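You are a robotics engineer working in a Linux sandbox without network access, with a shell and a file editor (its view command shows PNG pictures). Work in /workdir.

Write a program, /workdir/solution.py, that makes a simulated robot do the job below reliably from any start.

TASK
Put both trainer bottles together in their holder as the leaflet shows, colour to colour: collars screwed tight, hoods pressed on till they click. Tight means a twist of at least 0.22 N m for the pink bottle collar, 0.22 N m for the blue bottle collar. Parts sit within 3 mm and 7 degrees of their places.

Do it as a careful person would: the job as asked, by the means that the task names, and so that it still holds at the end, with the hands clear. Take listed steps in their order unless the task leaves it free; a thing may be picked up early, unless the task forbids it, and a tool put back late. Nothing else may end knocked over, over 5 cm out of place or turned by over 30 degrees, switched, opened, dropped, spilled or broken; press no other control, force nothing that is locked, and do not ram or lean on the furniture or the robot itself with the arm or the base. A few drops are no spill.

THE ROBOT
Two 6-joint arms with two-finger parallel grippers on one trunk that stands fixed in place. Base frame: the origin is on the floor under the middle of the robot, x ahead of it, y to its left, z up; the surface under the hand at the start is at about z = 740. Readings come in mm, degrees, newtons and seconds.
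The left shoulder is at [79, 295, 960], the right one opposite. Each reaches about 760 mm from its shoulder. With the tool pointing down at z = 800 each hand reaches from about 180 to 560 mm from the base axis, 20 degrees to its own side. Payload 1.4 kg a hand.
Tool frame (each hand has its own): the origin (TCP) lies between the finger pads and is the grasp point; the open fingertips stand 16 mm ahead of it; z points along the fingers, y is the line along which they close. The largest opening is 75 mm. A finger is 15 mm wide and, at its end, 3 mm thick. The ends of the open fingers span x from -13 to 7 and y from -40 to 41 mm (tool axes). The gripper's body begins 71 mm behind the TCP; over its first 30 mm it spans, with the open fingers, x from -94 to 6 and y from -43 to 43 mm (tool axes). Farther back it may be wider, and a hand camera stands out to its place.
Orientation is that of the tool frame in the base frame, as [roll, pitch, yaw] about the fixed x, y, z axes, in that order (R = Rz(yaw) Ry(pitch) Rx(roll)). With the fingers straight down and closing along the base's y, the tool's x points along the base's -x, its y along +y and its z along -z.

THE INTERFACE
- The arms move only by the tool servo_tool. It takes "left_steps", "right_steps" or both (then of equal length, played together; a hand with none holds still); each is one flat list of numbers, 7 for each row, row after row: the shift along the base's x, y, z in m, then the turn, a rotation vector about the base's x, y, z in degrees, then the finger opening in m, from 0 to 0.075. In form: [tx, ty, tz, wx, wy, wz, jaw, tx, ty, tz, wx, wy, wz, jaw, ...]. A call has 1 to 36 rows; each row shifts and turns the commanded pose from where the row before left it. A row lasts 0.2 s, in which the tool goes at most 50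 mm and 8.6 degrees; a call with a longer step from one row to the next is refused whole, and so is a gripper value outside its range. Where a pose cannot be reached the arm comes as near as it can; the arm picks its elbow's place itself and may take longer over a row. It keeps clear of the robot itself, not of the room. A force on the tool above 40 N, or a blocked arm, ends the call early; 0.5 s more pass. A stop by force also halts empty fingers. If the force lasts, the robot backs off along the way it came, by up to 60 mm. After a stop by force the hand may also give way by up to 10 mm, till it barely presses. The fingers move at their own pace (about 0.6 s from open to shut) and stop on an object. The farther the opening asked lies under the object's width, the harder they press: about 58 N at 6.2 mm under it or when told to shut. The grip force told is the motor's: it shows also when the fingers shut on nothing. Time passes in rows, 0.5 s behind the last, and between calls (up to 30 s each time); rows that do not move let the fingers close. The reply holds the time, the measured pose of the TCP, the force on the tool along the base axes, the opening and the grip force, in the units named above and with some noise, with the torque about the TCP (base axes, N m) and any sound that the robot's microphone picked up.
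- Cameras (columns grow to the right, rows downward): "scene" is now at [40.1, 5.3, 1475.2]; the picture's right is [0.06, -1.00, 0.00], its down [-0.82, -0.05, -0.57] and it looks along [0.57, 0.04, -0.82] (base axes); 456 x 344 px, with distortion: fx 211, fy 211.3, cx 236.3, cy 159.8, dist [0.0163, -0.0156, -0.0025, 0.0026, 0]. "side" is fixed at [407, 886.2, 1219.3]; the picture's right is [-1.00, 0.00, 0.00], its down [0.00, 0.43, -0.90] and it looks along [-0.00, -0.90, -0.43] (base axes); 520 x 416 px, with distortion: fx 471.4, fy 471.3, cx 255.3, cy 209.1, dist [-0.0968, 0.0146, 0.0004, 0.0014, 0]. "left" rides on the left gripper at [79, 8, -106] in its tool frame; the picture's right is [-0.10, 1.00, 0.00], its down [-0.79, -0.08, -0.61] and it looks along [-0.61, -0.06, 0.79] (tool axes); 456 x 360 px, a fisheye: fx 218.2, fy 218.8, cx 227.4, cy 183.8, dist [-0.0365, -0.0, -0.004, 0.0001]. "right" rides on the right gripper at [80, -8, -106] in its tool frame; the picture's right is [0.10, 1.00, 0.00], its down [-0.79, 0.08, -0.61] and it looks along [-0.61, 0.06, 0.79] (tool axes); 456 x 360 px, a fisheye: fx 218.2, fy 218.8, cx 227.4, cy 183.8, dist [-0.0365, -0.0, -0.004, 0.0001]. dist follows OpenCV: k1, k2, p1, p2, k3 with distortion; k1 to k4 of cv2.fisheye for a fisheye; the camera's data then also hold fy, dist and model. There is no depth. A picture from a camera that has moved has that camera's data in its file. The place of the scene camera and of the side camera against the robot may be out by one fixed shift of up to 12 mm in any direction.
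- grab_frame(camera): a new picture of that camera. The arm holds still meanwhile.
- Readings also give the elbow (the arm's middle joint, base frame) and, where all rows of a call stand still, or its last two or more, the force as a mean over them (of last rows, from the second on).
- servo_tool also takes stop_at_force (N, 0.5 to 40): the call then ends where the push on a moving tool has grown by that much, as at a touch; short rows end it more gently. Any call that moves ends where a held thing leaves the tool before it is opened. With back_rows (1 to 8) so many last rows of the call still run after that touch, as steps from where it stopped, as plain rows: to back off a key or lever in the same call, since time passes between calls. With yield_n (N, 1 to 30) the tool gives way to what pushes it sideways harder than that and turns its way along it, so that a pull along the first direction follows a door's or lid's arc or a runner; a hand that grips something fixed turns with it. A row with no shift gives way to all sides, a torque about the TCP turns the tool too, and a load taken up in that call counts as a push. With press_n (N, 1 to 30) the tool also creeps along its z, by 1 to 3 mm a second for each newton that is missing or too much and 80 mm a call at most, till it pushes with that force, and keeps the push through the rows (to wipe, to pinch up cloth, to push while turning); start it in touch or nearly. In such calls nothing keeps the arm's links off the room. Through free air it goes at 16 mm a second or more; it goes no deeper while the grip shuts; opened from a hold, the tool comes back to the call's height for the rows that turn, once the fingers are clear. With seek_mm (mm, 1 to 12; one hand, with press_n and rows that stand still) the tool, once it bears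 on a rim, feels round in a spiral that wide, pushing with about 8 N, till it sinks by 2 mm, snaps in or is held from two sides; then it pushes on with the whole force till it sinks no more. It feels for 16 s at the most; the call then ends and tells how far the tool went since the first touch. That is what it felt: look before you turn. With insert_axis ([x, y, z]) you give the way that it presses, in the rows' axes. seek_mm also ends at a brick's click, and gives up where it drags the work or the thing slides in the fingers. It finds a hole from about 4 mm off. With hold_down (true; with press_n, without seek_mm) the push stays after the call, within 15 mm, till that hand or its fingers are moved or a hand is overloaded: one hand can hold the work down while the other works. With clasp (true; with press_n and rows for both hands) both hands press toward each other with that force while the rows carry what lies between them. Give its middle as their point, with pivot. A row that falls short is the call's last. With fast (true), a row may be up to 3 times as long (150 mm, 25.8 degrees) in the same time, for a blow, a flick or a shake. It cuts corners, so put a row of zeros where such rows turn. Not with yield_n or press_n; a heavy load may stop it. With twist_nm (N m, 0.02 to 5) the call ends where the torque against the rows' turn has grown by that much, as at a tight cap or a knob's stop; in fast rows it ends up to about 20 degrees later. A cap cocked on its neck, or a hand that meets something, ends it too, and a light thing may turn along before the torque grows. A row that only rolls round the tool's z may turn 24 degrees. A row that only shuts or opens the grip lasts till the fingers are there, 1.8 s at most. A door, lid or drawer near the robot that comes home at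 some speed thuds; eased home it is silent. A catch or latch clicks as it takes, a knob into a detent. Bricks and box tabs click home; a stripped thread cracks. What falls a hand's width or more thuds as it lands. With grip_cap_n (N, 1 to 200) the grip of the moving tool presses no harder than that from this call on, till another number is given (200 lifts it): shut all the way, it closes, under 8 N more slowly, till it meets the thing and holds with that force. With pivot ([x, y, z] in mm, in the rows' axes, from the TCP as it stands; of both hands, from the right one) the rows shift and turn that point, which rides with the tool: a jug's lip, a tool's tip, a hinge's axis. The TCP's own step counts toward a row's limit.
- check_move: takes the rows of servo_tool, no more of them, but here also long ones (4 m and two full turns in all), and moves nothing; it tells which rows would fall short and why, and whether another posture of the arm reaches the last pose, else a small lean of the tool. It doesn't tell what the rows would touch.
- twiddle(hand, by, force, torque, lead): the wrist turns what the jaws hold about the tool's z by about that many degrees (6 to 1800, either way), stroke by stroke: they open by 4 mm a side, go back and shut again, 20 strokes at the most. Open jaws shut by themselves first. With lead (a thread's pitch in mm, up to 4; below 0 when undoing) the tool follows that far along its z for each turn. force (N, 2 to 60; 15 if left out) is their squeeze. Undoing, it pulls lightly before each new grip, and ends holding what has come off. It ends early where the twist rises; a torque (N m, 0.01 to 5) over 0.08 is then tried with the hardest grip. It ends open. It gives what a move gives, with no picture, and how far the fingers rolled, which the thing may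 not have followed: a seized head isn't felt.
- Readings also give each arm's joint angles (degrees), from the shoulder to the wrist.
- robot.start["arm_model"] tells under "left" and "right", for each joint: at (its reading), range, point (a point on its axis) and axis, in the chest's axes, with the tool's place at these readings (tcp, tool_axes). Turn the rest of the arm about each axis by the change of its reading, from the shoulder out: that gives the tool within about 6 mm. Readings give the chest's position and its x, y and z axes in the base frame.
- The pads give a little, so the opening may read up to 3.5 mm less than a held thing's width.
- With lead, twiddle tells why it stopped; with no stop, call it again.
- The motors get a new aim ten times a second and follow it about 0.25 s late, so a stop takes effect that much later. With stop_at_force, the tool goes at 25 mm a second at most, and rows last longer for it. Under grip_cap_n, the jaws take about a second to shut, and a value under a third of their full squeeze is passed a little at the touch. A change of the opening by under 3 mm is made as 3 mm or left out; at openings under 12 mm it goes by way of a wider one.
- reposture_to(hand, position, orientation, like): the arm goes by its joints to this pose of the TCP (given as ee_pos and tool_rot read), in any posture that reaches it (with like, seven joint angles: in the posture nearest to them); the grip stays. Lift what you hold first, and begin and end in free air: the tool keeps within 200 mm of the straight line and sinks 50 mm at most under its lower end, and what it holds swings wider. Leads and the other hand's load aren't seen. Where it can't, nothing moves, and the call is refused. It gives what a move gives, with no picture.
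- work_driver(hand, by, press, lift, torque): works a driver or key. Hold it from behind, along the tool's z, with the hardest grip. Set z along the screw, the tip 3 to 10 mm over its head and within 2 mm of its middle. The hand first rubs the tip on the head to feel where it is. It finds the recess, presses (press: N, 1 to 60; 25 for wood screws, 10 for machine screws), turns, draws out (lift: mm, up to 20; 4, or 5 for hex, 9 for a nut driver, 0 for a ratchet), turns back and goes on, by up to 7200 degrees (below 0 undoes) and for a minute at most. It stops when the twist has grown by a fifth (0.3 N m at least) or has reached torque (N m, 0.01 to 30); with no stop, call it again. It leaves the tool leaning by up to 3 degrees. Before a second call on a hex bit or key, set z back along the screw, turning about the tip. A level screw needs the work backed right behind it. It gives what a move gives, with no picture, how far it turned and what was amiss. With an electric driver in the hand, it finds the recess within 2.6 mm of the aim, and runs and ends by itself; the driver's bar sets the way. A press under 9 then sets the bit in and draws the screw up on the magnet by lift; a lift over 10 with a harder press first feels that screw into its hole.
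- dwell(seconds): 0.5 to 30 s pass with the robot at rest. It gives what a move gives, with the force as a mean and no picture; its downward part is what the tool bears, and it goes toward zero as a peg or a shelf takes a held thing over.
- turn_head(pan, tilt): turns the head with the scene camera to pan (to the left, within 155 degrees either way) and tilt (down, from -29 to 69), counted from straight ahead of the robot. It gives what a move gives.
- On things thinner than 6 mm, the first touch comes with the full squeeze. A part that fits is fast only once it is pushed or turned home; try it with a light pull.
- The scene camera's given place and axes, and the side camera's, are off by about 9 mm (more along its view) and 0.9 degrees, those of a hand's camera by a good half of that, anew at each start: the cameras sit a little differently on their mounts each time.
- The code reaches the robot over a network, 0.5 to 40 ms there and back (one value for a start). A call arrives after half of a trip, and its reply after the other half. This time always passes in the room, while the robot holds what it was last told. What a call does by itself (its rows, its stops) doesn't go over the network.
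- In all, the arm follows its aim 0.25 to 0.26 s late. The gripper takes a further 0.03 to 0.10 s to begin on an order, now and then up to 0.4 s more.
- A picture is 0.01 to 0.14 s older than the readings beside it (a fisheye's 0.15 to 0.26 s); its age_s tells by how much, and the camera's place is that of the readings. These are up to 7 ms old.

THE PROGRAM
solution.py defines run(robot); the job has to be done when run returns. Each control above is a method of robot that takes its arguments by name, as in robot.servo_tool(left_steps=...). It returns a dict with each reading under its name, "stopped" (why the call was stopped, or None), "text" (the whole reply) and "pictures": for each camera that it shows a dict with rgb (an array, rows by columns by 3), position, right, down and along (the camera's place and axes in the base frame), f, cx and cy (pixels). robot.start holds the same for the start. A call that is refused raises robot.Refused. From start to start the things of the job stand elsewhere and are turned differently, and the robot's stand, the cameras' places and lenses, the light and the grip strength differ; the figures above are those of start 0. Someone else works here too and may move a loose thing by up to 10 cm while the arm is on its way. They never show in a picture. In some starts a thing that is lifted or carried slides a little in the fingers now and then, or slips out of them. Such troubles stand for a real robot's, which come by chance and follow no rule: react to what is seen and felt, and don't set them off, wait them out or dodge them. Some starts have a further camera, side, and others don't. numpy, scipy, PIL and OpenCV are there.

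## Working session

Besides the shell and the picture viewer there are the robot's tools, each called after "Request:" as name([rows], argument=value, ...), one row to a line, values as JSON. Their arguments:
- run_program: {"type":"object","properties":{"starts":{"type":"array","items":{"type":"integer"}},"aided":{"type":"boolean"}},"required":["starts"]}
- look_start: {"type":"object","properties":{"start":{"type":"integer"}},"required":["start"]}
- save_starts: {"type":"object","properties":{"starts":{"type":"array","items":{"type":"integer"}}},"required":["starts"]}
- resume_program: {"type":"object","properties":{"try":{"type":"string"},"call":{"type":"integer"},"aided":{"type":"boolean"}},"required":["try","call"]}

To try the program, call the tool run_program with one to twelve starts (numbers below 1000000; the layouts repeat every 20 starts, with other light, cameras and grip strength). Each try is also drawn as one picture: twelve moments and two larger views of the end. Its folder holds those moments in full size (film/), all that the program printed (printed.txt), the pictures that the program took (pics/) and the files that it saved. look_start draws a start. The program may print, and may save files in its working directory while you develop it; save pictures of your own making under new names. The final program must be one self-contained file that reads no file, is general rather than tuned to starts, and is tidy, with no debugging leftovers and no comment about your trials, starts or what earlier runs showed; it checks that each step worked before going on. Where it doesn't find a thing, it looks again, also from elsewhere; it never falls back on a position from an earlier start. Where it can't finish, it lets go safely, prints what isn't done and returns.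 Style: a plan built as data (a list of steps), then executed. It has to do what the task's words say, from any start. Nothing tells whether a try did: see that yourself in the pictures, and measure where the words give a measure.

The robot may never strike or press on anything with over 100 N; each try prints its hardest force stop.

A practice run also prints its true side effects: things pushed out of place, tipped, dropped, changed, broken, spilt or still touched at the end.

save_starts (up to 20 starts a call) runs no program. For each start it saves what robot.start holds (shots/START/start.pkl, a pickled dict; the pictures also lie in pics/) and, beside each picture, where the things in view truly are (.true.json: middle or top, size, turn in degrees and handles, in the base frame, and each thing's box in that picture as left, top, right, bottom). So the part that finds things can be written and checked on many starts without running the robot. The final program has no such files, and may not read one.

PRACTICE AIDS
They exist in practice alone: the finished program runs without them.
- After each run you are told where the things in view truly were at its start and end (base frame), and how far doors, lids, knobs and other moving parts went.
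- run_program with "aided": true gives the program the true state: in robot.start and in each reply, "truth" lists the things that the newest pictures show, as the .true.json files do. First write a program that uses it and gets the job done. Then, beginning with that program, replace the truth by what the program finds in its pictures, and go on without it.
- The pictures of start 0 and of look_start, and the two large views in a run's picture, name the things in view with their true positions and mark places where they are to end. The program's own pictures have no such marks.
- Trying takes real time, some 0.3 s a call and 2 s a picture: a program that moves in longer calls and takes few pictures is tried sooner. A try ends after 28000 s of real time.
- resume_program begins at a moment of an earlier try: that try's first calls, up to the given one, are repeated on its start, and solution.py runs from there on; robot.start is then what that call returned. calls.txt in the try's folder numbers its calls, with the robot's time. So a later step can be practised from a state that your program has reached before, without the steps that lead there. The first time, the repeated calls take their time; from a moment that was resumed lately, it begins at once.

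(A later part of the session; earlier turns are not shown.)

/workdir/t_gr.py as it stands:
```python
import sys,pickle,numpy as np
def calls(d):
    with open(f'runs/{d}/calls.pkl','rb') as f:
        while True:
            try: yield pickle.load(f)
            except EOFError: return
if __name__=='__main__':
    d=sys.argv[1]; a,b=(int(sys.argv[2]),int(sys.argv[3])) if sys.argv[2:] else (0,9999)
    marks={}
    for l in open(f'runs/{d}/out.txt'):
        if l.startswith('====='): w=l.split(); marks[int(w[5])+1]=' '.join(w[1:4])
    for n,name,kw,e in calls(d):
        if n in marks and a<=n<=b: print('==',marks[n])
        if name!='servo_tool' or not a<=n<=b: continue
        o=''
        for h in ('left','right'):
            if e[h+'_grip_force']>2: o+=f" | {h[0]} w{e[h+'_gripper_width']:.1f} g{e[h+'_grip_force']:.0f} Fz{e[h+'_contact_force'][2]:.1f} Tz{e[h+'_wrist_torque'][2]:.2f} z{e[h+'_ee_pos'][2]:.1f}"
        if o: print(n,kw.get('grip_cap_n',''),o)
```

```bash
cd /workdir; grep "probe one" runs/017_start88/out.txt | python3 -c "
import sys
for l in sys.stdin:
    v=eval(l[l.index('['):l.rindex(']')+1]); print(l.split()[1],[(x[1],x[3][0],x[4][2]) for x in v])"
cat > t_st.py <<'E'
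import sys,re,glob,numpy as np
from t_gr import calls
from scipy.spatial.transform import Rotation
for d in sorted(glob.glob('runs/021_*')):
    C={n:(name,kw,e) for n,name,kw,e in calls(d[5:])}; print(d)
    col='pink' if int(d[-2:])//3%2==0 else 'blue'
    for l in open(d+'/out.txt'):
        if l.startswith('  wring std'):
            v=eval(l[l.index('['):l.rindex(']')+1]); n=v[3][0]; name,kw,e=C[n]; o='left' if 'left_steps' in kw else 'right'; h='left' if o=='right' else 'right'
            R=Rotation.from_euler('xyz',e[o+'_tool_rot'],degrees=True).as_matrix(); T=e['truth']
            b=[t for t in T if col+' trainer' in t['name']][0]; near=lambda key:[t for t in T if key in t['name'] and np.hypot(*(np.array(t['centre'])-b['centre'])[:2])<15]
            ydir=np.degrees(np.arctan2(R[1,1],R[0,1])); z=[(near(k) or [dict(foot_top_z=[0,0])])[0]['foot_top_z'] for k in ('trainer','handle','straw','teat','collar')]
            ri=near('handle')[0]['yaw']
            print(f" {n} {o[0]} {'SOFT ' if v[3][1]<v[2][1]-.9 else 'stiff'} w{v[2][1]:.1f} {v[3][1]:.1f} g{v[3][2]:.0f} Ft{np.round(e[h+'_contact_force']).astype(int)} Fo{np.round(e[o+'_contact_force']).astype(int)} tilt{np.degrees(np.arccos(-R[2,2])):.0f} roll{np.degrees(np.arcsin(R[2,1])):.0f} z{e[o+'_ee_pos'][2]:.0f} by{(b['yaw']-ydir)%180:.0f} ry{(ri-ydir)%180:.0f} bt{b['tilt']}",*[f'{a%100:.0f}-{c%100:.0f}' for a,c in z])
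E
python3 t_st.py
```

```text
one9 [(-0.01, 341, 0.7), (0.01, 341, 7.4), (0.03, 340, 6.1), (0.06, 338, 3.9), (0.03, 336, 8.8), (0.03, 333, 9.3), (0.04, 332, 7.9), (0.08, 328, 9.4), (0.07, 326, 7.9), (0.03, 324, 11.3), (0.06, 322, 9.4), (0.06, 320, 10.2), (0.04, 317, 7.8)]
one16 [(0.04, 317, 7.8), (0.03, 317, 16.4), (0.09, 317, 17.1), (0.06, 317, 15.0), (0.09, 317, 12.7), (0.08, 317, 13.4), (0.07, 317, 13.0), (0.05, 316, 14.2), (0.08, 316, 10.3), (0.05, 316, 15.5), (0.11, 317, 14.2), (0.08, 317, 15.6), (0.08, 317, 13.3)]
one23 [(0.08, 317, 13.3), (-0.01, 317, 22.1), (0.1, 317, 20.1), (0.11, 316, 20.3), (0.15, 317, 20.0), (0.09, 317, 22.4), (0.1, 317, 18.9), (0.07, 317, 21.0), (0.09, 316, 23.2), (0.08, 317, 19.9), (0.07, 317, 16.8), (0.11, 317, 19.8), (0.1, 316, 20.9)]
one30 [(0.1, 316, 20.9), (0.03, 316, 26.2), (0.11, 316, 25.4), (0.1, 316, 24.5), (0.07, 316, 25.3), (0.09, 317, 25.6), (0.11, 316, 26.2), (0.17, 316, 26.3), (0.06, 317, 25.7), (0.09, 316, 24.1), (0.08, 317, 24.2), (0.06, 317, 25.3), (0.1, 317, 22.2)]
runs/021_start84
 348 l stiff w50.9 51.6 g33 Ft[ 2 -2 20] Fo[-3  0  1] tilt70 roll0 z827 by180 ry93 bt0 48-60 80-45 75-73 61-1 44-70
 359 l stiff w51.1 51.6 g32 Ft[-1  4 16] Fo[ 2 -2  1] tilt70 roll-0 z827 by1 ry94 bt0 48-60 80-44 75-72 61-1 44-70
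 370 l stiff w51.8 51.6 g31 Ft[ 0  2 26] Fo[ 2 -5  0] tilt71 roll-0 z828 by2 ry96 bt0 48-60 80-44 74-72 60-0 44-69
 447 l stiff w51.6 52.1 g31 Ft[ 3 -2 19] Fo[-1 -1  0] tilt64 roll-0 z822 by4 ry97 bt0 48-60 81-44 75-72 61-1 44-70
 457 l stiff w51.6 51.8 g31 Ft[ 0  2 17] Fo[2 1 2] tilt64 roll-1 z822 by3 ry96 bt0 48-60 80-44 74-72 61-1 44-70
 468 l stiff w51.8 51.6 g31 Ft[-1  4 18] Fo[ 0 -1  2] tilt64 roll-1 z822 by2 ry96 bt1 48-60 80-44 74-72 61-1 44-70
runs/021_start85
 325 l stiff w52.7 52.7 g31 Ft[ 0 -1 13] Fo[-1 -1  0] tilt58 roll3 z815 by39 ry92 bt0 48-60 81-44 75-72 61-1 44-70
 337 l stiff w52.9 52.2 g35 Ft[ 0 -2 20] Fo[3 0 0] tilt58 roll3 z815 by39 ry92 bt1 47-60 80-44 74-72 60-1 44-70
 349 l stiff w52.7 52.4 g32 Ft[ 0 -1 24] Fo[-4  1  0] tilt58 roll3 z817 by37 ry92 bt0 48-60 80-44 75-72 61-1 44-69
 395 l stiff w51.8 52.2 g32 Ft[-1 -1 14] Fo[-2  0  0] tilt58 roll3 z815 by38 ry92 bt0 48-60 81-44 75-72 61-1 44-70
 406 l stiff w52.2 52.2 g31 Ft[ 1 -1 16] Fo[3 1 1] tilt59 roll3 z815 by36 ry91 bt0 48-60 81-44 75-72 61-1 44-69
 417 l stiff w52.2 52.0 g34 Ft[ 2  0 21] Fo[0 1 2] tilt59 roll3 z817 by37 ry91 bt0 47-60 80-44 74-72 60-1 44-69
 463 l stiff w51.8 52.2 g32 Ft[-1 -2 15] Fo[-1  1  0] tilt52 roll3 z812 by36 ry91 bt0 48-60 81-44 75-72 61-1 44-70
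 475 l stiff w51.8 52.0 g31 Ft[ 1  0 17] Fo[ 3 -1  1] tilt52 roll4 z811 by36 ry90 bt1 48-60 80-45 75-73 61-1 44-70
 491 l stiff w51.5 51.8 g33 Ft[ 2 -1 24] Fo[-3  1 -1] tilt52 roll3 z810 by36 ry90 bt0 48-60 80-44 74-72 61-1 44-70
runs/021_start86
 331 l SOFT  w52.5 50.7 g26 Ft[-1 -2 14] Fo[0 1 1] tilt51 roll5 z805 by131 ry90 bt0 47-59 79-43 73-71 59-99 43-68
 348 l SOFT  w53.4 50.7 g27 Ft[-1  0 14] Fo[0 1 2] tilt51 roll5 z806 by131 ry90 bt0 47-59 79-42 73-70 59-99 43-68
 366 l SOFT  w52.5 51.0 g27 Ft[-2 -2 15] Fo[0 0 0] tilt51 roll5 z806 by131 ry89 bt0 47-59 79-42 72-70 59-99 42-68
 384 l stiff w53.1 52.8 g27 Ft[ 0 -1 10] Fo[1 1 2] tilt51 roll5 z806 by131 ry89 bt0 46-59 79-42 72-70 58-99 42-68
 395 l SOFT  w53.1 51.0 g27 Ft[-1 -1 16] Fo[-2 -1 -1] tilt51 roll5 z806 by130 ry89 bt0 46-59 78-42 72-70 58-98 42-67
 418 l SOFT  w53.4 51.0 g27 Ft[-1  0 17] Fo[6 1 0] tilt51 roll5 z807 by130 ry89 bt0 46-58 78-41 72-69 58-98 42-67
runs/021_start87
 330 l stiff w52.2 52.8 g30 Ft[-1 -2 16] Fo[0 0 0] tilt58 roll-1 z815 by169 ry94 bt0 48-60 81-44 75-72 61-1 44-70
 341 l stiff w51.8 52.2 g35 Ft[ 0 -1 20] Fo[0 1 0] tilt58 roll-0 z816 by169 ry97 bt0 48-60 81-44 75-72 61-0 44-70
 354 l stiff w50.9 50.6 g33 Ft[-1  0 22] Fo[-2 -1  0] tilt58 roll-0 z817 by171 ry98 bt0 48-60 81-44 75-72 61-1 44-70
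 420 l stiff w52.2 52.8 g31 Ft[0 1 9] Fo[-1 -1  1] tilt52 roll-0 z812 by164 ry91 bt0 48-60 80-44 75-72 61-1 44-70
 431 l SOFT  w52.2 51.2 g35 Ft[-1 -3 22] Fo[ 1 -1  0] tilt52 roll-0 z812 by164 ry91 bt0 47-60 80-43 74-71 60-0 44-69
 444 l stiff w49.0 49.3 g33 Ft[ 0  2 18] Fo[0 0 1] tilt52 roll-0 z812 by163 ry89 bt0 48-60 80-44 74-72 61-1 44-70
 509 l stiff w52.2 52.8 g31 Ft[-1  2 11] Fo[-1  2  4] tilt65 roll-1 z824 by167 ry93 bt0 48-60 81-44 75-72 61-1 44-70
 520 l stiff w52.8 52.8 g32 Ft[ 0  1 19] Fo[ 0 -2  0] tilt65 roll-1 z825 by166 ry92 bt1 48-60 80-45 74-73 61-1 44-70
runs/021_start88
 332 l SOFT  w51.0 49.3 g27 Ft[ 0  2 10] Fo[-2  1  2] tilt51 roll3 z806 by57 ry90 bt0 47-59 79-42 73-70 59-99 43-68
 350 l SOFT  w51.5 49.6 g28 Ft[ 0  0 12] Fo[-2  1  1] tilt51 roll3 z806 by57 ry89 bt0 47-59 79-42 73-70 59-99 43-68
 368 l stiff w52.1 51.8 g29 Ft[1 2 9] Fo[-1  0  2] tilt51 roll3 z806 by56 ry83 bt0 47-59 79-42 73-70 59-99 43-68
 380 l SOFT  w51.8 49.3 g29 Ft[ 0  2 15] Fo[0 0 0] tilt51 roll4 z806 by56 ry83 bt0 47-59 79-42 72-70 58-98 42-67
 402 l SOFT  w51.8 49.6 g28 Ft[ 0  0 18] Fo[0 0 1] tilt51 roll3 z805 by55 ry82 bt0 46-59 79-42 72-70 58-98 42-67
 420 l SOFT  w51.8 49.6 g29 Ft[-1  1 16] Fo[ 2 -1  1] tilt51 roll3 z806 by55 ry82 bt0 46-58 78-42 72-69 58-98 42-67
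runs/021_start89
 363 l stiff w52.3 52.3 g30 Ft[ 0  0 11] Fo[3 2 1] tilt51 roll7 z806 by175 ry98 bt0 48-60 80-44 75-72 61-1 44-70
 375 l stiff w51.9 51.9 g31 Ft[ 0 -1 18] Fo[1 0 0] tilt51 roll7 z806 by175 ry98 bt0 48-60 81-44 75-72 61-1 44-69
 387 l stiff w51.9 51.5 g33 Ft[-2 -3 24] Fo[-2 -1  1] tilt51 roll6 z806 by175 ry99 bt0 48-60 81-44 75-72 61-1 44-69
 449 l stiff w53.0 53.0 g33 Ft[-1  1 11] Fo[-2  1  3] tilt51 roll7 z808 by164 ry93 bt0 48-60 80-44 75-72 61-1 44-70
 459 l stiff w52.6 53.0 g34 Ft[-1 -3 22] Fo[ 0 -1  0] tilt51 roll7 z808 by163 ry92 bt0 48-60 81-44 75-72 61-1 44-69
 475 l stiff w52.6 53.0 g32 Ft[-2 -3 25] Fo[0 0 0] tilt51 roll7 z806 by162 ry91 bt0 48-60 80-44 74-72 60-1 44-69
 522 l stiff w52.6 53.0 g34 Ft[ 1  2 10] Fo[-3  0  3] tilt52 roll7 z808 by167 ry97 bt1 48-60 80-45 75-73 61-1 44-70
 533 l stiff w53.4 53.0 g34 Ft[ 0  0 17] Fo[ 2  1 -1] tilt52 roll7 z808 by167 ry96 bt1 48-61 80-45 74-73 61-1 44-70
 544 l stiff w52.6 52.3 g30 Ft[ 0  1 22] Fo[-1 -1 -1] tilt51 roll7 z807 by166 ry97 bt0 48-60 80-44 75-72 60-1 44-70
runs/021_start90
 350 l stiff w52.5 52.8 g33 Ft[-1  0 11] Fo[-1  1  2] tilt55 roll-7 z813 by71 ry92 bt0 48-60 80-44 75-72 61-1 44-70
 362 l SOFT  w53.1 52.1 g34 Ft[ 0  0 16] Fo[-2  2  1] tilt56 roll-7 z813 by69 ry90 bt0 48-60 81-44 74-72 61-0 44-69
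 375 l SOFT  w52.1 49.5 g29 Ft[-2  1 21] Fo[0 1 1] tilt55 roll-8 z812 by67 ry87 bt0 47-59 79-42 72-70 59-98 42-67
 394 l SOFT  w52.1 49.2 g29 Ft[-1  0 19] Fo[2 0 1] tilt55 roll-8 z812 by65 ry86 bt0 46-59 78-42 72-70 58-98 42-67
 419 l SOFT  w51.8 49.2 g29 Ft[ 0  2 20] Fo[ 0 -1  0] tilt55 roll-8 z812 by65 ry86 bt0 46-59 78-42 72-69 58-98 42-67
 443 l SOFT  w51.8 48.8 g29 Ft[-1  0 23] Fo[1 1 2] tilt55 roll-8 z812 by63 ry84 bt0 46-58 78-41 71-69 58-98 41-67
runs/021_start91
 356 r SOFT  w51.7 50.8 g34 Ft[-1  0 15] Fo[1 1 0] tilt51 roll4 z810 by1 ry91 bt0 47-60 80-44 74-72 60-0 44-69
 370 r stiff w51.1 50.8 g32 Ft[ 1 -2 15] Fo[3 0 0] tilt51 roll3 z810 by178 ry89 bt1 47-60 80-45 74-72 60-1 44-70
 380 r stiff w51.1 50.4 g36 Ft[ 0  0 24] Fo[2 0 0] tilt51 roll3 z811 by179 ry90 bt0 47-60 80-44 74-72 60-0 44-69
 427 r SOFT  w52.4 50.0 g28 Ft[ 0 -1 10] Fo[-4 -1  0] tilt51 roll4 z809 by172 ry82 bt0 47-59 79-43 73-71 59-99 43-68
 445 r SOFT  w52.6 50.2 g28 Ft[ 0 -2 13] Fo[ 0 -1  2] tilt51 roll3 z810 by171 ry81 bt1 46-60 78-44 72-71 59-99 42-69
 463 r stiff w52.9 52.7 g28 Ft[ 2 -4  8] Fo[ 1 -1  1] tilt51 roll3 z809 by171 ry82 bt2 46-61 78-45 72-72 59-0 42-69
 474 r SOFT  w53.3 50.2 g26 Ft[ 1 -3 13] Fo[-1  1  0] tilt51 roll3 z809 by171 ry82 bt0 46-59 78-42 72-70 58-98 42-67
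 496 r SOFT  w52.7 50.4 g27 Ft[ 2 -3 12] Fo[-1  0  0] tilt51 roll4 z810 by170 ry80 bt0 46-59 78-42 72-70 58-98 42-67
 518 r SOFT  w53.3 50.4 g29 Ft[ 2 -3 13] Fo[-1  2  0] tilt51 roll3 z810 by169 ry80 bt1 46-59 78-42 71-70 58-98 41-67
 540 r stiff w53.3 52.7 g28 Ft[ 2 -3 12] Fo[-1  0  1] tilt51 roll3 z809 by167 ry78 bt1 46-59 78-43 72-70 58-98 41-67
 552 r SOFT  w53.3 50.6 g26 Ft[ 3 -5 16] Fo[-1  1  1] tilt51 roll3 z809 by167 ry78 bt1 46-59 77-43 71-70 57-98 41-67
runs/021_start92
 355 l stiff w52.1 52.5 g33 Ft[ 0  0 13] Fo[-1  0 -1] tilt57 roll-1 z813 by174 ry91 bt0 48-60 81-44 75-72 61-1 44-70
 365 l stiff w52.5 52.1 g33 Ft[ 0  0 19] Fo[0 0 0] tilt57 roll-1 z814 by173 ry90 bt0 48-60 80-44 74-72 60-0 44-69
 378 l stiff w52.5 52.5 g33 Ft[ 0  1 22] Fo[0 1 0] tilt57 roll-1 z813 by173 ry90 bt0 48-60 80-44 74-72 61-1 44-70
 423 l stiff w52.1 52.8 g34 Ft[ 0 -1 14] Fo[0 0 0] tilt57 roll-1 z812 by172 ry90 bt1 48-60 80-45 75-73 61-1 44-70
 435 l stiff w52.8 52.8 g33 Ft[ 0 -2 21] Fo[ 5  0 -1] tilt57 roll-1 z813 by171 ry89 bt1 48-60 80-44 74-72 61-1 44-70
 445 l SOFT  w53.1 51.8 g34 Ft[ 0  1 23] Fo[1 1 1] tilt58 roll-1 z813 by171 ry89 bt0 47-60 80-44 74-72 60-0 44-69
 492 l stiff w52.5 52.5 g34 Ft[ 0 -1 14] Fo[1 0 0] tilt57 roll-1 z812 by172 ry90 bt0 48-60 81-44 75-72 61-1 44-70
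 502 l SOFT  w53.1 51.8 g36 Ft[ 0  0 19] Fo[0 0 0] tilt57 roll-1 z812 by171 ry89 bt0 47-60 80-44 74-72 60-0 44-69
 520 l stiff w52.8 52.5 g34 Ft[-1  0 24] Fo[-1  1  1] tilt58 roll-1 z813 by170 ry88 bt0 48-60 80-44 74-72 60-0 44-69
runs/021_start93
 302 l SOFT  w52.2 50.6 g29 Ft[0 2 9] Fo[ 0 -3  0] tilt49 roll4 z802 by139 ry100 bt0 47-59 80-43 74-71 60-0 44-69
runs/021_start94
 339 l stiff w52.8 52.1 g36 Ft[ 1  1 12] Fo[-1  0  1] tilt51 roll1 z812 by19 ry89 bt0 47-60 80-44 74-72 60-0 44-69
 354 l stiff w52.5 52.2 g33 Ft[ 0  0 16] Fo[0 1 1] tilt52 roll1 z812 by20 ry90 bt0 48-60 80-44 74-72 61-1 44-70
 365 l stiff w51.6 50.9 g32 Ft[ 0  0 22] Fo[-2 -2  1] tilt51 roll1 z812 by19 ry90 bt0 48-60 80-44 75-72 61-1 44-70
 389 l stiff w48.7 47.9 g31 Ft[ 1  0 22] Fo[-3  1  0] tilt52 roll0 z812 by8 ry83 bt0 48-60 80-44 74-72 60-0 44-69
runs/021_start95
 338 r stiff w52.1 52.4 g33 Ft[-1  0 10] Fo[-2 -1  2] tilt64 roll-1 z820 by24 ry92 bt0 48-60 81-44 75-72 61-1 45-70
 350 r stiff w52.4 52.7 g34 Ft[ 0  0 17] Fo[ 1 -1 -1] tilt64 roll-1 z820 by22 ry90 bt0 48-60 81-44 75-72 61-1 45-70
 362 r stiff w52.7 52.7 g33 Ft[-1 -2 19] Fo[ 0 -1  2] tilt64 roll-1 z821 by21 ry89 bt0 48-60 81-44 74-72 61-1 44-70
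 413 r stiff w53.3 52.7 g32 Ft[ 1  1 15] Fo[1 0 0] tilt64 roll-1 z820 by19 ry88 bt0 48-60 80-44 75-72 61-1 44-70
 426 r stiff w53.0 52.7 g34 Ft[ 0  0 16] Fo[-1  0  1] tilt64 roll-1 z820 by18 ry87 bt0 48-60 81-44 75-72 61-1 45-70
 439 r stiff w53.3 53.0 g34 Ft[ 1  1 21] Fo[ 4 -2 -1] tilt64 roll-1 z821 by16 ry86 bt0 48-60 81-44 75-72 61-1 45-70
```

```bash
cd /workdir; cat > t_bz.py <<'E'
import sys,numpy as np
from t_gr import calls
d,col,a,b=sys.argv[1],sys.argv[2],int(sys.argv[3]),int(sys.argv[4])
for n,name,kw,e in calls(d):
    if a<=n<=b and e.get('truth'):
        T=e['truth']; B=[t for t in T if col+' trainer' in t['name']]
        if not B: continue
        B=B[0]; near=lambda key:[t for t in T if key in t['name'] and np.hypot(*(np.array(t['centre'])-B['centre'])[:2])<15]
        o=''
        for k in ('trainer','handle','straw','teat','collar'):
            for t in near(k)[:1]: o+=f" {k[:2]} {t['centre'][0]%100:.0f},{t['centre'][1]:.0f},{t['foot_top_z'][0]%100:.0f}-{t['foot_top_z'][1]%100:.0f} y{t['yaw']:.0f} t{t['tilt']}"
        print(n,name[:4],f"{e['time_s']:.1f} w{e['left_gripper_width']} g{e['left_grip_force']:.0f}",o)
E
python3 t_bz.py 017_start88 blue 394 404; echo; python3 t_bz.py 017_start88 blue 418 428; python3 - <<'E'
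import sys; sys.path.insert(0,'/workdir')
from t_gr import calls
for n,name,kw,e in calls('017_start88'):
    if n==422: print(e['text']); print([t for t in e['truth'] if 'blue' in t['name']][:3])
E
```

```text
418 serv 480.8 w49.3 g29  tr 85,-12,47-60 y45 t0 ha 85,-11,80-44 y82 t0 st 85,-12,74-72 y83 t0 te 85,-12,60-0 y107 t0 co 84,-12,44-70 y24 t0
419 serv 482.6 w51.5 g32  tr 86,-12,48-60 y45 t0 ha 86,-11,81-44 y82 t0 st 86,-12,75-73 y83 t0 te 87,-12,61-1 y108 t0 co 86,-12,45-71 y24 t0
420 serv 483.9 w69.7 g0  tr 86,-12,48-60 y45 t0 ha 86,-11,81-44 y82 t0 st 86,-12,75-72 y83 t0 te 87,-12,61-1 y108 t0 co 86,-12,45-70 y24 t0
421 serv 485.2 w51.5 g51  tr 86,-12,48-60 y45 t0 ha 86,-11,81-44 y82 t0 st 86,-12,75-72 y83 t0 te 87,-12,61-1 y107 t0 co 86,-12,45-70 y24 t0
422 serv 486.6 w51.5 g51  tr 86,-12,48-60 y45 t0 ha 86,-11,81-44 y82 t0 st 86,-12,75-72 y83 t0 te 87,-12,61-1 y107 t0 co 86,-12,45-70 y24 t0
423 serv 487.7 w51.5 g52  tr 86,-12,48-60 y45 t0 ha 86,-11,81-44 y82 t0 st 86,-12,75-72 y83 t0 te 87,-12,61-1 y107 t0 co 86,-12,45-70 y24 t0
time_s: 486.6
left_ee_pos: [393.9, -1.9, 805.0]
left_tool_rot: [174.3, -49.8, -100.5]
left_contact_force: [0.4, 0.1, -0.6]
left_mean force: [0.05, 0.09, 0.07]
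left_wrist_torque: [-0.02, 0.04, -0.01]
left_gripper_width: 51.5
left_grip_force: 51.3
left_joint angles: [22.0, 50.1, 0.0, 98.4, 26.6, 40.1, 101.1]
left_elbow: [265.9, 217.1, 1129.1]
right_ee_pos: [387.4, -16.9, 863.1]
right_tool_rot: [-176.3, 48.2, -101.9]
right_contact_force: [1.4, 1.4, -0.7]
right_mean force: [1.36, 1.12, -0.4]
right_wrist_torque: [0.01, 0.02, -0.02]
right_gripper_width: 68.3
right_grip_force: 0.1
right_joint angles: [33.0, 18.1, 0.0, 121.6, -0.4, 61.3, -32.6]
right_elbow: [145.8, -244.0, 1211.1]
left joints allow a turn about the tool's z of: [230.0, -10.0]
chest position: [-0.2, -0.1, 960.0]
chest axes: [[1.0, 0.0, 0.0], [0.0, 1.0, 0.0], [0.0, 0.0, 1.0]]
head pan, tilt: [-2.3, 59.2]
[{'name': 'blue trainer bottle', 'centre': [386.0, -12.0, 804.0], 'size': [54.0, 54.0, 112.0], 'yaw': 45.0, 'tilt': 0, 'foot_top_z': [748.0, 860.0]}, {'name': 'blue handle ring', 'centre': [386.0, -11.0, 812.0], 'size': [117.0, 51.0, 63.0], 'yaw': 82.0, 'tilt': 0, 'foot_top_z': [781.0, 844.0]}, {'name': 'blue bottle collar', 'centre': [386.0, -12.0, 858.0], 'size': [52.0, 51.0, 25.0], 'yaw': 24.0, 'tilt': 0, 'foot_top_z': [845.0, 870.0]}]Traceback (most recent call last):
  File "/workdir/t_bz.py", line 12, in <module>
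    print(n,name[:4],f"{e['time_s']:.1f} w{e['left_gripper_width']} g{e['left_grip_force']:.0f}",o)
                        ~^^^^^^^^^^
KeyError: 'time_s'
Traceback (most recent call last):
  File "/workdir/t_bz.py", line 12, in <module>
    print(n,name[:4],f"{e['time_s']:.1f} w{e['left_gripper_width']} g{e['left_grip_force']:.0f}",o)
                        ~^^^^^^^^^^
KeyError: 'time_s'
```

```bash
cd /workdir; cat > t_st2.py <<'E'
import sys,re,glob,numpy as np
from t_gr import calls
for d in sorted(glob.glob(f'runs/{sys.argv[1]}_*')):
    C={n:(name,kw,e) for n,name,kw,e in calls(d[5:])}; print(d)
    col='pink' if int(d[-2:])//3%2==0 else 'blue'; k=0
    for l in open(d+'/out.txt'):
        if l.startswith(('  wring std','  wring margin')):
            k+=1
            if k>3 and 'margin' not in l: continue
            v=eval(l[l.index('['):l.rindex(']')+1]); n=v[3][0]; name,kw,e=C[n]; o='left' if 'left_steps' in kw else 'right'; h='left' if o=='right' else 'right'; out=''
            z0=C[v[1][0]][2][h+'_ee_pos'][2]
            for x in v[1:7 if 'margin' in l else 4]:
                e=C[x[0]][2]; T=e['truth']; b=[t for t in T if col+' trainer' in t['name']][0]; near=lambda key:[t for t in T if key in t['name'] and np.hypot(*(np.array(t['centre'])-b['centre'])[:2])<15]
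                zz=np.mean([np.array(near(k)[0]['foot_top_z'])-r for k,r in (('trainer',(748,860)),('handle',(781,844)),('straw',(775,872)),('teat',(861,901)),('collar',(844.5,870))) if near(k)])
                out+=f" | w{x[1]:.1f} g{x[2]:2.0f} F{x[3]:4.1f} dz{e[h+'_ee_pos'][2]-z0:4.1f} s{zz:4.1f}"
            print(' ',l.split()[1][:3],l.split()[2][:2],out)
E
python3 t_st2.py 021
```

```text
runs/021_start84
  std 15  | w68.4 g 0 F14.5 dz 0.0 s-1.6 | w50.9 g10 F14.2 dz-0.2 s-1.6 | w51.6 g33 F20.2 dz 1.1 s 0.1
  std 21  | w69.6 g 0 F17.0 dz 0.0 s-1.8 | w51.1 g 9 F16.1 dz-0.1 s-1.8 | w51.6 g32 F15.8 dz 1.2 s-0.1
  std 27  | w69.6 g 0 F21.8 dz 0.0 s-1.8 | w51.8 g12 F20.0 dz-0.2 s-1.9 | w51.6 g31 F25.8 dz 0.3 s-0.6
runs/021_start85
  std 15  | w69.0 g 0 F11.3 dz 0.0 s-1.8 | w52.7 g 8 F11.3 dz-0.1 s-1.8 | w52.7 g31 F13.4 dz 1.0 s-0.1
  std 21  | w69.7 g 0 F15.9 dz 0.0 s-1.6 | w52.9 g 8 F16.6 dz-0.2 s-1.6 | w52.2 g35 F20.5 dz 0.5 s-0.5
  std 27  | w70.2 g 0 F20.7 dz 0.0 s-1.6 | w52.7 g 9 F18.9 dz-0.3 s-1.8 | w52.4 g32 F23.9 dz 0.7 s-0.2
runs/021_start86
  std 15  | w68.1 g 0 F12.6 dz 0.0 s-1.6 | w52.5 g 9 F11.9 dz 0.0 s-1.6 | w50.7 g26 F14.5 dz 0.0 s-1.6
  std 15  | w69.9 g 0 F11.6 dz 0.0 s-1.8 | w53.4 g 8 F12.7 dz 0.0 s-1.8 | w50.7 g27 F14.0 dz 0.1 s-1.8
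  std 15  | w69.9 g 0 F13.6 dz 0.0 s-1.9 | w52.5 g11 F13.7 dz-0.2 s-2.1 | w51.0 g27 F15.3 dz-0.1 s-1.9
  mar 8  | w69.9 g 0 F 5.4 dz 0.0 s-1.1 | w52.5 g14 F 6.7 dz 0.1 s-1.1 | w52.5 g16 F 6.3 dz 0.1 s-1.1 | w52.5 g27 F 9.9 dz 0.2 s-1.1 | w52.2 g33 F 5.7 dz 0.3 s-0.9 | w52.2 g55 F 5.9 dz 0.0 s-1.1
  mar 15  | w70.2 g 0 F12.2 dz 0.0 s-2.2 | w52.5 g15 F12.5 dz 0.0 s-2.4 | w52.5 g17 F12.2 dz 0.0 s-2.4 | w52.2 g27 F12.6 dz 0.0 s-2.4 | w52.2 g33 F12.1 dz 0.0 s-2.4 | w51.9 g55 F11.6 dz 0.1 s-2.4
  mar 24  | w69.9 g 0 F18.6 dz 0.0 s-2.5 | w52.2 g14 F18.4 dz 0.0 s-2.6 | w51.3 g16 F17.3 dz 0.0 s-2.8 | w50.1 g27 F19.1 dz 0.0 s-2.8 | w49.5 g32 F21.1 dz 0.0 s-2.6 | w51.6 g56 F22.5 dz 1.7 s-0.6
runs/021_start87
  std 15  | w67.8 g 0 F 9.6 dz 0.0 s-1.9 | w52.2 g 9 F10.8 dz 0.0 s-2.0 | w52.8 g30 F16.0 dz 1.3 s-0.1
  std 21  | w69.8 g 0 F16.4 dz 0.0 s-2.2 | w51.8 g11 F16.7 dz-0.2 s-2.4 | w52.2 g35 F20.5 dz 1.0 s-0.1
  std 27  | w70.4 g 0 F17.9 dz 0.0 s-2.1 | w50.9 g 9 F16.6 dz-0.1 s-2.4 | w50.6 g33 F22.5 dz-1.1 s-0.1
runs/021_start88
  std 15  | w68.6 g 0 F11.7 dz 0.0 s-1.6 | w51.0 g11 F10.2 dz-0.1 s-1.6 | w49.3 g27 F10.2 dz-0.1 s-1.8
  std 15  | w70.3 g 0 F12.7 dz 0.0 s-1.8 | w51.5 g10 F11.0 dz 0.0 s-1.9 | w49.6 g28 F11.5 dz 0.0 s-1.8
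  std 15  | w69.4 g 0 F11.5 dz 0.0 s-2.1 | w52.1 g13 F 9.1 dz 0.2 s-1.8 | w51.8 g29 F 8.7 dz 0.3 s-1.8
  mar 8  | w69.7 g 0 F 4.3 dz 0.0 s-1.2 | w51.5 g12 F 5.2 dz 0.0 s-1.2 | w51.2 g19 F 6.4 dz 0.0 s-1.4 | w51.0 g30 F 5.6 dz 0.0 s-0.9 | w50.7 g39 F 8.1 dz 0.0 s-0.9 | w50.4 g49 F 6.4 dz 0.1 s-0.8
  mar 15  | w70.3 g 0 F 7.5 dz 0.0 s-1.6 | w49.0 g11 F10.3 dz-0.3 s-1.9 | w48.7 g19 F 9.3 dz-0.2 s-1.6 | w48.2 g29 F10.9 dz-0.2 s-1.6 | w47.9 g39 F11.0 dz-0.3 s-1.8 | w47.6 g50 F 9.8 dz-0.3 s-1.6
  mar 24  | w69.7 g 0 F15.8 dz 0.0 s-2.5 | w47.6 g 9 F16.0 dz 0.3 s-2.5 | w46.8 g17 F16.8 dz 0.3 s-2.5 | w45.4 g28 F14.5 dz 0.3 s-2.5 | w44.5 g37 F13.7 dz 0.3 s-2.5 | w45.6 g51 F19.5 dz 1.5 s-0.8
runs/021_start89
  std 15  | w68.2 g 0 F12.0 dz 0.0 s-2.2 | w52.3 g10 F11.9 dz 0.0 s-2.4 | w52.3 g30 F11.0 dz 1.4 s-0.1
  std 21  | w70.2 g 0 F15.2 dz 0.0 s-2.2 | w51.9 g11 F16.3 dz 0.1 s-2.4 | w51.9 g31 F17.9 dz 0.9 s-0.1
  std 27  | w69.8 g 0 F20.4 dz 0.0 s-2.4 | w51.9 g11 F21.1 dz-0.1 s-2.5 | w51.5 g33 F24.1 dz 0.3 s-0.1
runs/021_start90
  std 15  | w68.3 g 0 F12.8 dz 0.0 s-1.9 | w52.5 g10 F13.8 dz 0.0 s-2.1 | w52.8 g33 F11.0 dz 1.5 s-0.1
  std 21  | w69.6 g 0 F16.0 dz 0.0 s-2.0 | w53.1 g 7 F17.1 dz-0.1 s-2.1 | w52.1 g34 F16.5 dz 0.8 s-0.3
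  std 27  | w70.6 g 0 F20.3 dz 0.0 s-2.1 | w52.1 g12 F19.4 dz 0.3 s-2.1 | w49.5 g29 F20.8 dz 0.2 s-2.1
  mar 8  | w69.6 g 0 F 4.7 dz 0.0 s-1.4 | w51.8 g13 F 5.5 dz 0.0 s-1.4 | w51.5 g16 F 8.9 dz 0.1 s-1.1 | w51.5 g31 F 5.7 dz 0.1 s-1.1 | w51.5 g31 F 7.3 dz 0.1 s-1.1 | w51.2 g53 F 4.7 dz 0.1 s-1.1
  mar 15  | w70.3 g 0 F13.4 dz 0.0 s-2.8 | w51.8 g12 F11.9 dz 0.1 s-2.6 | w51.5 g16 F11.5 dz 0.1 s-2.6 | w48.8 g29 F13.3 dz 0.0 s-2.6 | w49.2 g30 F14.4 dz 0.0 s-2.8 | w50.8 g54 F16.3 dz 1.7 s-0.6
  mar 24  | w70.0 g 0 F18.8 dz 0.0 s-2.8 | w51.5 g12 F18.3 dz 0.1 s-2.9 | w50.5 g16 F19.9 dz 0.2 s-3.0 | w48.8 g27 F20.5 dz 0.3 s-2.8 | w50.8 g37 F24.3 dz 0.6 s-0.7 | w51.2 g54 F22.1 dz 0.5 s-0.1
runs/021_start91
  std 15  | w68.0 g 0 F10.1 dz 0.0 s-1.6 | w51.7 g 7 F12.9 dz-0.1 s-1.6 | w50.8 g34 F15.2 dz 0.6 s-0.7
  std 21  | w69.7 g 0 F14.9 dz 0.0 s-1.4 | w51.1 g 9 F13.8 dz 0.0 s-1.6 | w50.8 g32 F15.2 dz 0.5 s-0.3
  std 27  | w69.8 g 0 F20.9 dz 0.0 s-1.6 | w51.1 g10 F20.3 dz 0.1 s-1.9 | w50.4 g36 F23.9 dz-0.2 s-0.7
runs/021_start92
  std 15  | w68.6 g 0 F 8.6 dz 0.0 s-1.6 | w52.1 g10 F10.2 dz-0.1 s-1.6 | w52.5 g33 F13.3 dz 0.9 s-0.1
  std 21  | w70.6 g 0 F17.6 dz 0.0 s-1.8 | w52.5 g12 F18.3 dz 0.0 s-1.8 | w52.1 g33 F19.2 dz 0.7 s-0.6
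  std 27  | w70.3 g 0 F22.2 dz 0.0 s-1.6 | w52.5 g13 F23.0 dz-0.1 s-1.8 | w52.5 g33 F22.2 dz 0.7 s-0.2
runs/021_start93
  std 15  | w68.8 g 0 F12.3 dz 0.0 s-0.9 | w52.2 g12 F14.4 dz-0.1 s-0.9 | w50.6 g29 F 8.6 dz 0.0 s-0.9
  mar 8  | w69.7 g 0 F 4.5 dz 0.0 s-0.8 | w52.2 g12 F 6.6 dz 0.0 s-0.9 | w51.5 g18 F10.4 dz 0.0 s-0.9 | w50.6 g26 F 8.5 dz 0.0 s-0.9 | w52.4 g50 F 5.3 dz 0.4 s 0.1 | w52.7 g52 F10.4 dz 0.5 s 0.1
  mar 15  | w69.7 g 0 F10.5 dz 0.0 s-0.9 | w52.4 g11 F12.5 dz-0.1 s-0.9 | w51.5 g17 F12.6 dz-0.2 s-1.1 | w50.8 g27 F14.4 dz-0.1 s-0.9 | w52.7 g52 F13.7 dz 0.7 s 0.1 | w52.7 g52 F15.9 dz 0.7 s 0.1
  mar 24  | w69.7 g 0 F17.8 dz 0.0 s-0.9 | w52.2 g11 F15.3 dz 0.0 s-1.1 | w51.5 g16 F18.0 dz 0.0 s-1.1 | w50.6 g27 F17.6 dz 0.0 s-0.9 | w52.7 g52 F21.8 dz 0.6 s-0.1 | w52.7 g52 F20.4 dz 0.5 s 0.1
runs/021_start94
  std 15  | w68.8 g 0 F10.8 dz 0.0 s-1.9 | w52.8 g 9 F 9.1 dz-0.1 s-1.9 | w52.1 g36 F11.6 dz 1.2 s-0.7
  std 21  | w70.1 g 0 F17.3 dz 0.0 s-1.9 | w52.5 g11 F16.1 dz-0.1 s-2.0 | w52.2 g33 F16.3 dz 1.7 s-0.2
  std 27  | w70.3 g 0 F20.4 dz 0.0 s-1.9 | w51.6 g 9 F18.8 dz-0.1 s-2.1 | w50.9 g32 F22.0 dz 0.5 s-0.1
runs/021_start95
  std 15  | w68.2 g 0 F12.4 dz 0.0 s-1.6 | w52.1 g10 F11.4 dz 0.0 s-1.6 | w52.4 g33 F10.1 dz 1.2 s 0.1
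  std 21  | w70.4 g 0 F18.1 dz 0.0 s-1.6 | w52.4 g10 F15.3 dz 0.0 s-1.6 | w52.7 g34 F17.4 dz 1.0 s 0.1
  std 27  | w69.4 g 0 F20.7 dz 0.0 s-1.6 | w52.7 g13 F20.3 dz-0.1 s-1.8 | w52.7 g33 F18.7 dz 0.6 s-0.1
```

```bash
cd /workdir; cat > t_dr.py <<'E'
import sys,numpy as np
from t_gr import calls
d,col,a,b=sys.argv[1],sys.argv[2],int(sys.argv[3]),int(sys.argv[4])
for n,name,kw,e in calls(d):
    if a<=n<=b and name=='servo_tool' and e.get('truth'):
        T=e['truth']; g=lambda k:([t for t in T if k in t['name']] or [dict(centre=[0,0,0],tilt=0,yaw=0)])[0]; B=g(col+' trainer'); C=g(col+' bottle collar'); H=g('twin')
        o=f"{n} {'L' if 'left_steps' in kw else 'R'}{len(kw.get('left_steps') or kw['right_steps'])//7:2d} H {H['centre'][0]:.0f},{H['centre'][1]:.0f} B {B['centre'][0]:.0f},{B['centre'][1]:.0f} t{B['tilt']} C {C['centre'][0]:.0f},{C['centre'][1]:.0f}"
        for h in ('left','right'): o+=f" | {np.round(e[h+'_ee_pos'],1)} w{e[h+'_gripper_width']:.1f} F{np.round(e[h+'_contact_force']).astype(int)}"
        print(o)
E
python3 t_dr.py 021_start89 blue 350 392; sed -n '/^def plan_tightening/,/^def /p' src/e_planner.py; sed -n '/^def grip_on/,/^def /p' src/e_planner.py; grep -n "PINCH =\|^PINCH\|SIDE_APPROACH =\|FINGER_" src/[a-e]*.py | head
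```

```text
351 L 2 H 488,124 B 540,164 t0 C 540,164 | [547.1 175.  806.2] w68.2 F[-2 -2  0] | [543.5 154.7 905.9] w68.6 F[-2 -2  1]
352 L 2 H 488,124 B 540,164 t0 C 540,164 | [546.2 175.3 805.5] w68.2 F[0 0 0] | [543.5 154.7 905.8] w68.6 F[-2 -1  0]
353 R 4 H 488,124 B 540,164 t0 C 540,164 | [546.1 175.3 805.4] w68.2 F[0 0 0] | [542.5 154.9 904.5] w68.6 F[1 1 0]
355 R 3 H 488,124 B 540,164 t0 C 540,164 | [546.1 175.3 805.4] w68.2 F[0 0 1] | [541.  159.8 884.5] w68.6 F[0 0 2]
357 R 4 H 488,124 B 540,164 t0 C 540,164 | [546.1 175.3 805.3] w68.2 F[ 0 -1  0] | [539.2 160.1 858.5] w68.6 F[0 0 1]
359 R 3 H 488,124 B 539,164 t1 C 539,164 | [546.  175.3 805.3] w68.2 F[ 0 -1  0] | [539.1 160.7 858. ] w51.1 F[0 0 1]
360 R 5 H 488,124 B 539,164 t0 C 539,164 | [546.  175.3 805.3] w68.2 F[1 1 0] | [539.2 157.5 850.4] w51.1 F[ 1  1 12]
361 R 4 H 488,124 B 539,164 t0 C 539,164 | [546.  175.3 805.2] w68.2 F[0 1 0] | [538.7 157.2 849.6] w51.1 F[-1 -1 12]
362 L 3 H 488,124 B 539,164 t0 C 539,164 | [545.8 175.3 805.2] w52.3 F[1 0 0] | [538.8 157.3 849.6] w51.1 F[-1 -1 12]
363 L 3 H 488,124 B 540,163 t0 C 540,164 | [545.9 174.6 806.3] w52.3 F[3 2 1] | [538.7 157.9 851. ] w51.1 F[ 0  0 11]
364 L 3 H 488,124 B 540,163 t0 C 540,163 | [545.8 174.9 806. ] w70.2 F[-2  0  0] | [539.  157.6 850.9] w51.1 F[ 0 -2 13]
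365 R 3 H 488,123 B 540,162 t1 C 540,163 | [545.8 174.9 806. ] w70.2 F[-1  0  1] | [542.3 156.9 857.8] w51.1 F[-2 -1  0]
366 R 3 H 488,123 B 539,162 t0 C 539,162 | [545.8 174.9 806. ] w70.2 F[-2  0  0] | [542.  156.3 856.9] w68.2 F[0 0 1]
367 R 3 H 488,123 B 539,162 t0 C 539,162 | [545.9 174.9 806. ] w70.2 F[0 0 0] | [540.2 158.6 860. ] w68.2 F[-4 -3  1]
369 R 2 H 488,123 B 539,162 t0 C 539,162 | [545.9 174.9 806. ] w70.2 F[-1 -1  0] | [537.5 157.3 853.8] w68.2 F[ 4  3 -1]
370 R 2 H 488,123 B 539,162 t0 C 539,162 | [545.9 174.9 806. ] w70.2 F[-2  0  0] | [539.8 158.1 857.1] w68.2 F[ 0  0 -1]
371 R 3 H 488,123 B 540,162 t0 C 540,162 | [545.9 174.9 806. ] w70.2 F[-1  0  0] | [541.4 159.4 861.6] w51.1 F[-4 -3  1]
372 R 5 H 488,123 B 539,162 t0 C 539,162 | [545.9 174.9 806. ] w70.2 F[-2 -1  0] | [539.6 155.8 852. ] w51.1 F[ 1  0 16]
373 R 4 H 488,123 B 539,162 t0 C 539,162 | [546.  174.9 806. ] w70.2 F[-1  0  0] | [539.5 155.3 850.7] w51.1 F[ 1  1 15]
374 L 3 H 488,123 B 539,162 t0 C 539,162 | [545.4 175.5 805.2] w51.9 F[1 1 2] | [539.6 155.3 850.8] w51.1 F[ 2  2 16]
375 L 3 H 488,122 B 539,161 t0 C 539,161 | [545.3 174.2 806.4] w51.9 F[1 0 0] | [538.6 155.7 851.6] w51.1 F[ 0 -1 18]
376 L 3 H 488,122 B 539,161 t0 C 539,161 | [546.1 174.8 806.8] w69.8 F[-2 -1  1] | [539.  155.5 850.6] w51.1 F[ 0  0 16]
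377 R 3 H 488,122 B 540,160 t1 C 540,160 | [546.2 174.8 806.8] w69.8 F[-1  0  1] | [543.  155.5 858.4] w51.1 F[-2  0  0]
378 R 3 H 488,122 B 540,161 t0 C 540,161 | [546.2 174.9 806.8] w69.8 F[-2 -1  0] | [542.5 152.7 855.1] w69.0 F[-4 -2  0]
379 R 3 H 488,122 B 540,161 t0 C 540,161 | [546.2 174.9 806.7] w69.8 F[-2  0  1] | [539.6 158.  860. ] w69.0 F[-4 -4  1]
381 R 2 H 488,122 B 540,161 t0 C 540,161 | [546.3 174.9 806.7] w69.8 F[-1 -1  1] | [539.4 157.5 859.5] w69.0 F[-1  0  2]
382 R 2 H 488,122 B 540,161 t0 C 540,161 | [546.3 174.9 806.7] w69.8 F[-1 -1  0] | [540.3 157.8 857.6] w69.0 F[-5 -4  0]
383 R 3 H 488,122 B 539,161 t1 C 538,161 | [546.3 174.9 806.7] w69.8 F[-1  0  1] | [540.7 158.6 858.2] w51.1 F[1 0 1]
384 R 6 H 488,122 B 539,161 t0 C 539,161 | [546.3 174.9 806.7] w69.8 F[-1  0  1] | [538.4 154.3 844.4] w51.1 F[-1  0 19]
385 R 4 H 488,122 B 539,161 t0 C 539,161 | [546.3 174.9 806.6] w69.8 F[-2 -1  0] | [538.3 153.4 842.9] w51.1 F[ 1  2 20]
386 L 3 H 488,122 B 539,161 t0 C 539,161 | [545.3 174.3 805.3] w51.9 F[-4  0  0] | [538.3 153.4 842.8] w51.1 F[ 2  1 21]
387 L 3 H 488,122 B 539,161 t0 C 539,160 | [545.6 174.7 806.4] w51.5 F[-2 -1  1] | [537.  154.6 843.2] w51.1 F[-2 -3 24]
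388 L 3 H 488,122 B 539,160 t0 C 539,160 | [545.7 175.2 805. ] w69.4 F[0 0 0] | [537.8 154.4 842.7] w51.1 F[ 0  1 20]
389 R 5 H 488,121 B 539,160 t0 C 539,160 | [545.8 175.2 805.1] w69.4 F[-1  0  0] | [542.3 156.9 853.2] w51.1 F[2 2 3]
390 R 3 H 488,121 B 539,160 t0 C 539,160 | [545.8 175.2 805.1] w69.4 F[-1  0 -1] | [539.2 152.7 847.4] w67.9 F[-4 -2  0]
391 L 5 H 488,121 B 539,160 t0 C 539,160 | [537.3 211.2 836.2] w69.4 F[ 0  0 -3] | [539.3 152.7 847.4] w67.9 F[-4 -2  1]
392 R 4 H 488,121 B 539,160 t0 C 539,160 | [537.3 211.1 836.1] w69.4 F[ 0 -1 -1] | [538.6 151.7 884.2] w67.9 F[ 1  0 -2]
def plan_tightening(world, collar):
    """The ways for one hand to hold the bottle, with a handle between its fingers, and the other to turn the collar."""
    feet, options = (world.parts[collar.colour, "bottle"].pose.p, world.seat(collar).p), []
    body = gripper_balls(62)

    def reachable(space, foot, grip, way_in):
        found = {}
        for spin in range(175, -180, -5):
            tool = upright(foot, spin) @ grip
            comfort = space.comfort([tool, tool.moved(way_in(tool))])
            if comfort > 0:
                found[spin] = comfort, arm_balls(space.arm, space.arm.joints_for(tool), body)
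        return found

    for hands in OTHER.items():
        holding, turning = (Space(world, hand, opening(collar), world.stack(collar.colour), []) for hand in hands)
        grips = [grip_on("collar", 0, tilt) for tilt in (0, 15, 30, 40, 48, 55, 62)]
        strokes = [(grip, reachable(turning, feet[1], grip, lambda tool: 40 * UP)) for grip in grips]
        for tilt, lower in SIDE_GRIPS:
            hold = grip_on("bottle", 0, tilt).moved(-lower * UP)
            holds = reachable(holding, feet[0], hold, lambda tool: -SIDE_APPROACH * tool.R[:, 2])
            for (spin, (comfort, held)), (grip, turned) in itertools.product(holds.items(), strokes):
                merits = {k: min(comfort, other, (gap(held, balls) - 6) / 20) for k, (other, balls) in turned.items()}
                for first in merits:
                    merit = min(merits.get(first - k, 0) for k in range(0, SHORT_STROKE + 1, 5))
                    if merit > 0:
                        options.append((Way(merit, hands[0], hold, spin, 0), Way(merit, hands[1], grip, first, SHORT_STROKE)))
    if not options:
        raise Stuck(f"no room for both hands at the {collar}")
    return max(options, key=lambda ways: ways[0].merit)


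def plan_view(world, hand, point, across, others, without):
def grip_on(kind, yaw, tilt):
    """The tool's pose in the frame of a part that it grips."""
    R = pointing(yaw, tilt)
    return Pose(R, UP * HANDLING[kind].grasp - R @ PINCH)


def ease(space, tool, rises):
src/b_arm.py:3:FINGER_FRONT, FINGER_TIP = 7.1, 15.5
src/b_arm.py:4:FINGER_THICKNESS = ([-72, -62, -50, -35, -20, -12, -4, 5, 15], [28, 27.5, 23.35, 17.18, 10.86, 7.49, 5.86, 4.3, 2.5])
src/b_arm.py:5:FINGER_BACK = ([-72, -45, -35, -25, -15, -5, 5, 15], [-80, -48.12, -40.49, -33.64, -27.12, -20.77, -13.78, -4.33])
src/b_arm.py:126:            outer = np.c_[FINGER_FRONT + 0 * zo, side * (jaw / 2 + np.interp(zo, *FINGER_THICKNESS)), zo]
src/b_arm.py:127:            inner = np.c_[np.interp(zi, *FINGER_BACK), side * jaw / 2 + 0 * zi, zi]
src/b_arm.py:128:            tip = np.array([[FINGER_FRONT, side * (jaw / 2 + 1.25), FINGER_TIP]] * 4)
src/b_arm.py:164:        palm = self.lens.project(self.mount().local(np.c_[FINGER_FRONT + 0 * y, y, -58 + 0 * y]))
src/b_arm.py:167:            outer = np.c_[FINGER_FRONT + 0 * z, side * (jaw / 2 + np.interp(z, *FINGER_THICKNESS)), z]
src/b_arm.py:168:            for x in (np.interp(z, *FINGER_BACK), FINGER_FRONT + 0 * z):
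src/c_shapes.py:139:        finger = (z < FINGER_TIP + 1.5) & (y > 0) & (y < np.interp(z, *FINGER_THICKNESS) + 1.5)
```

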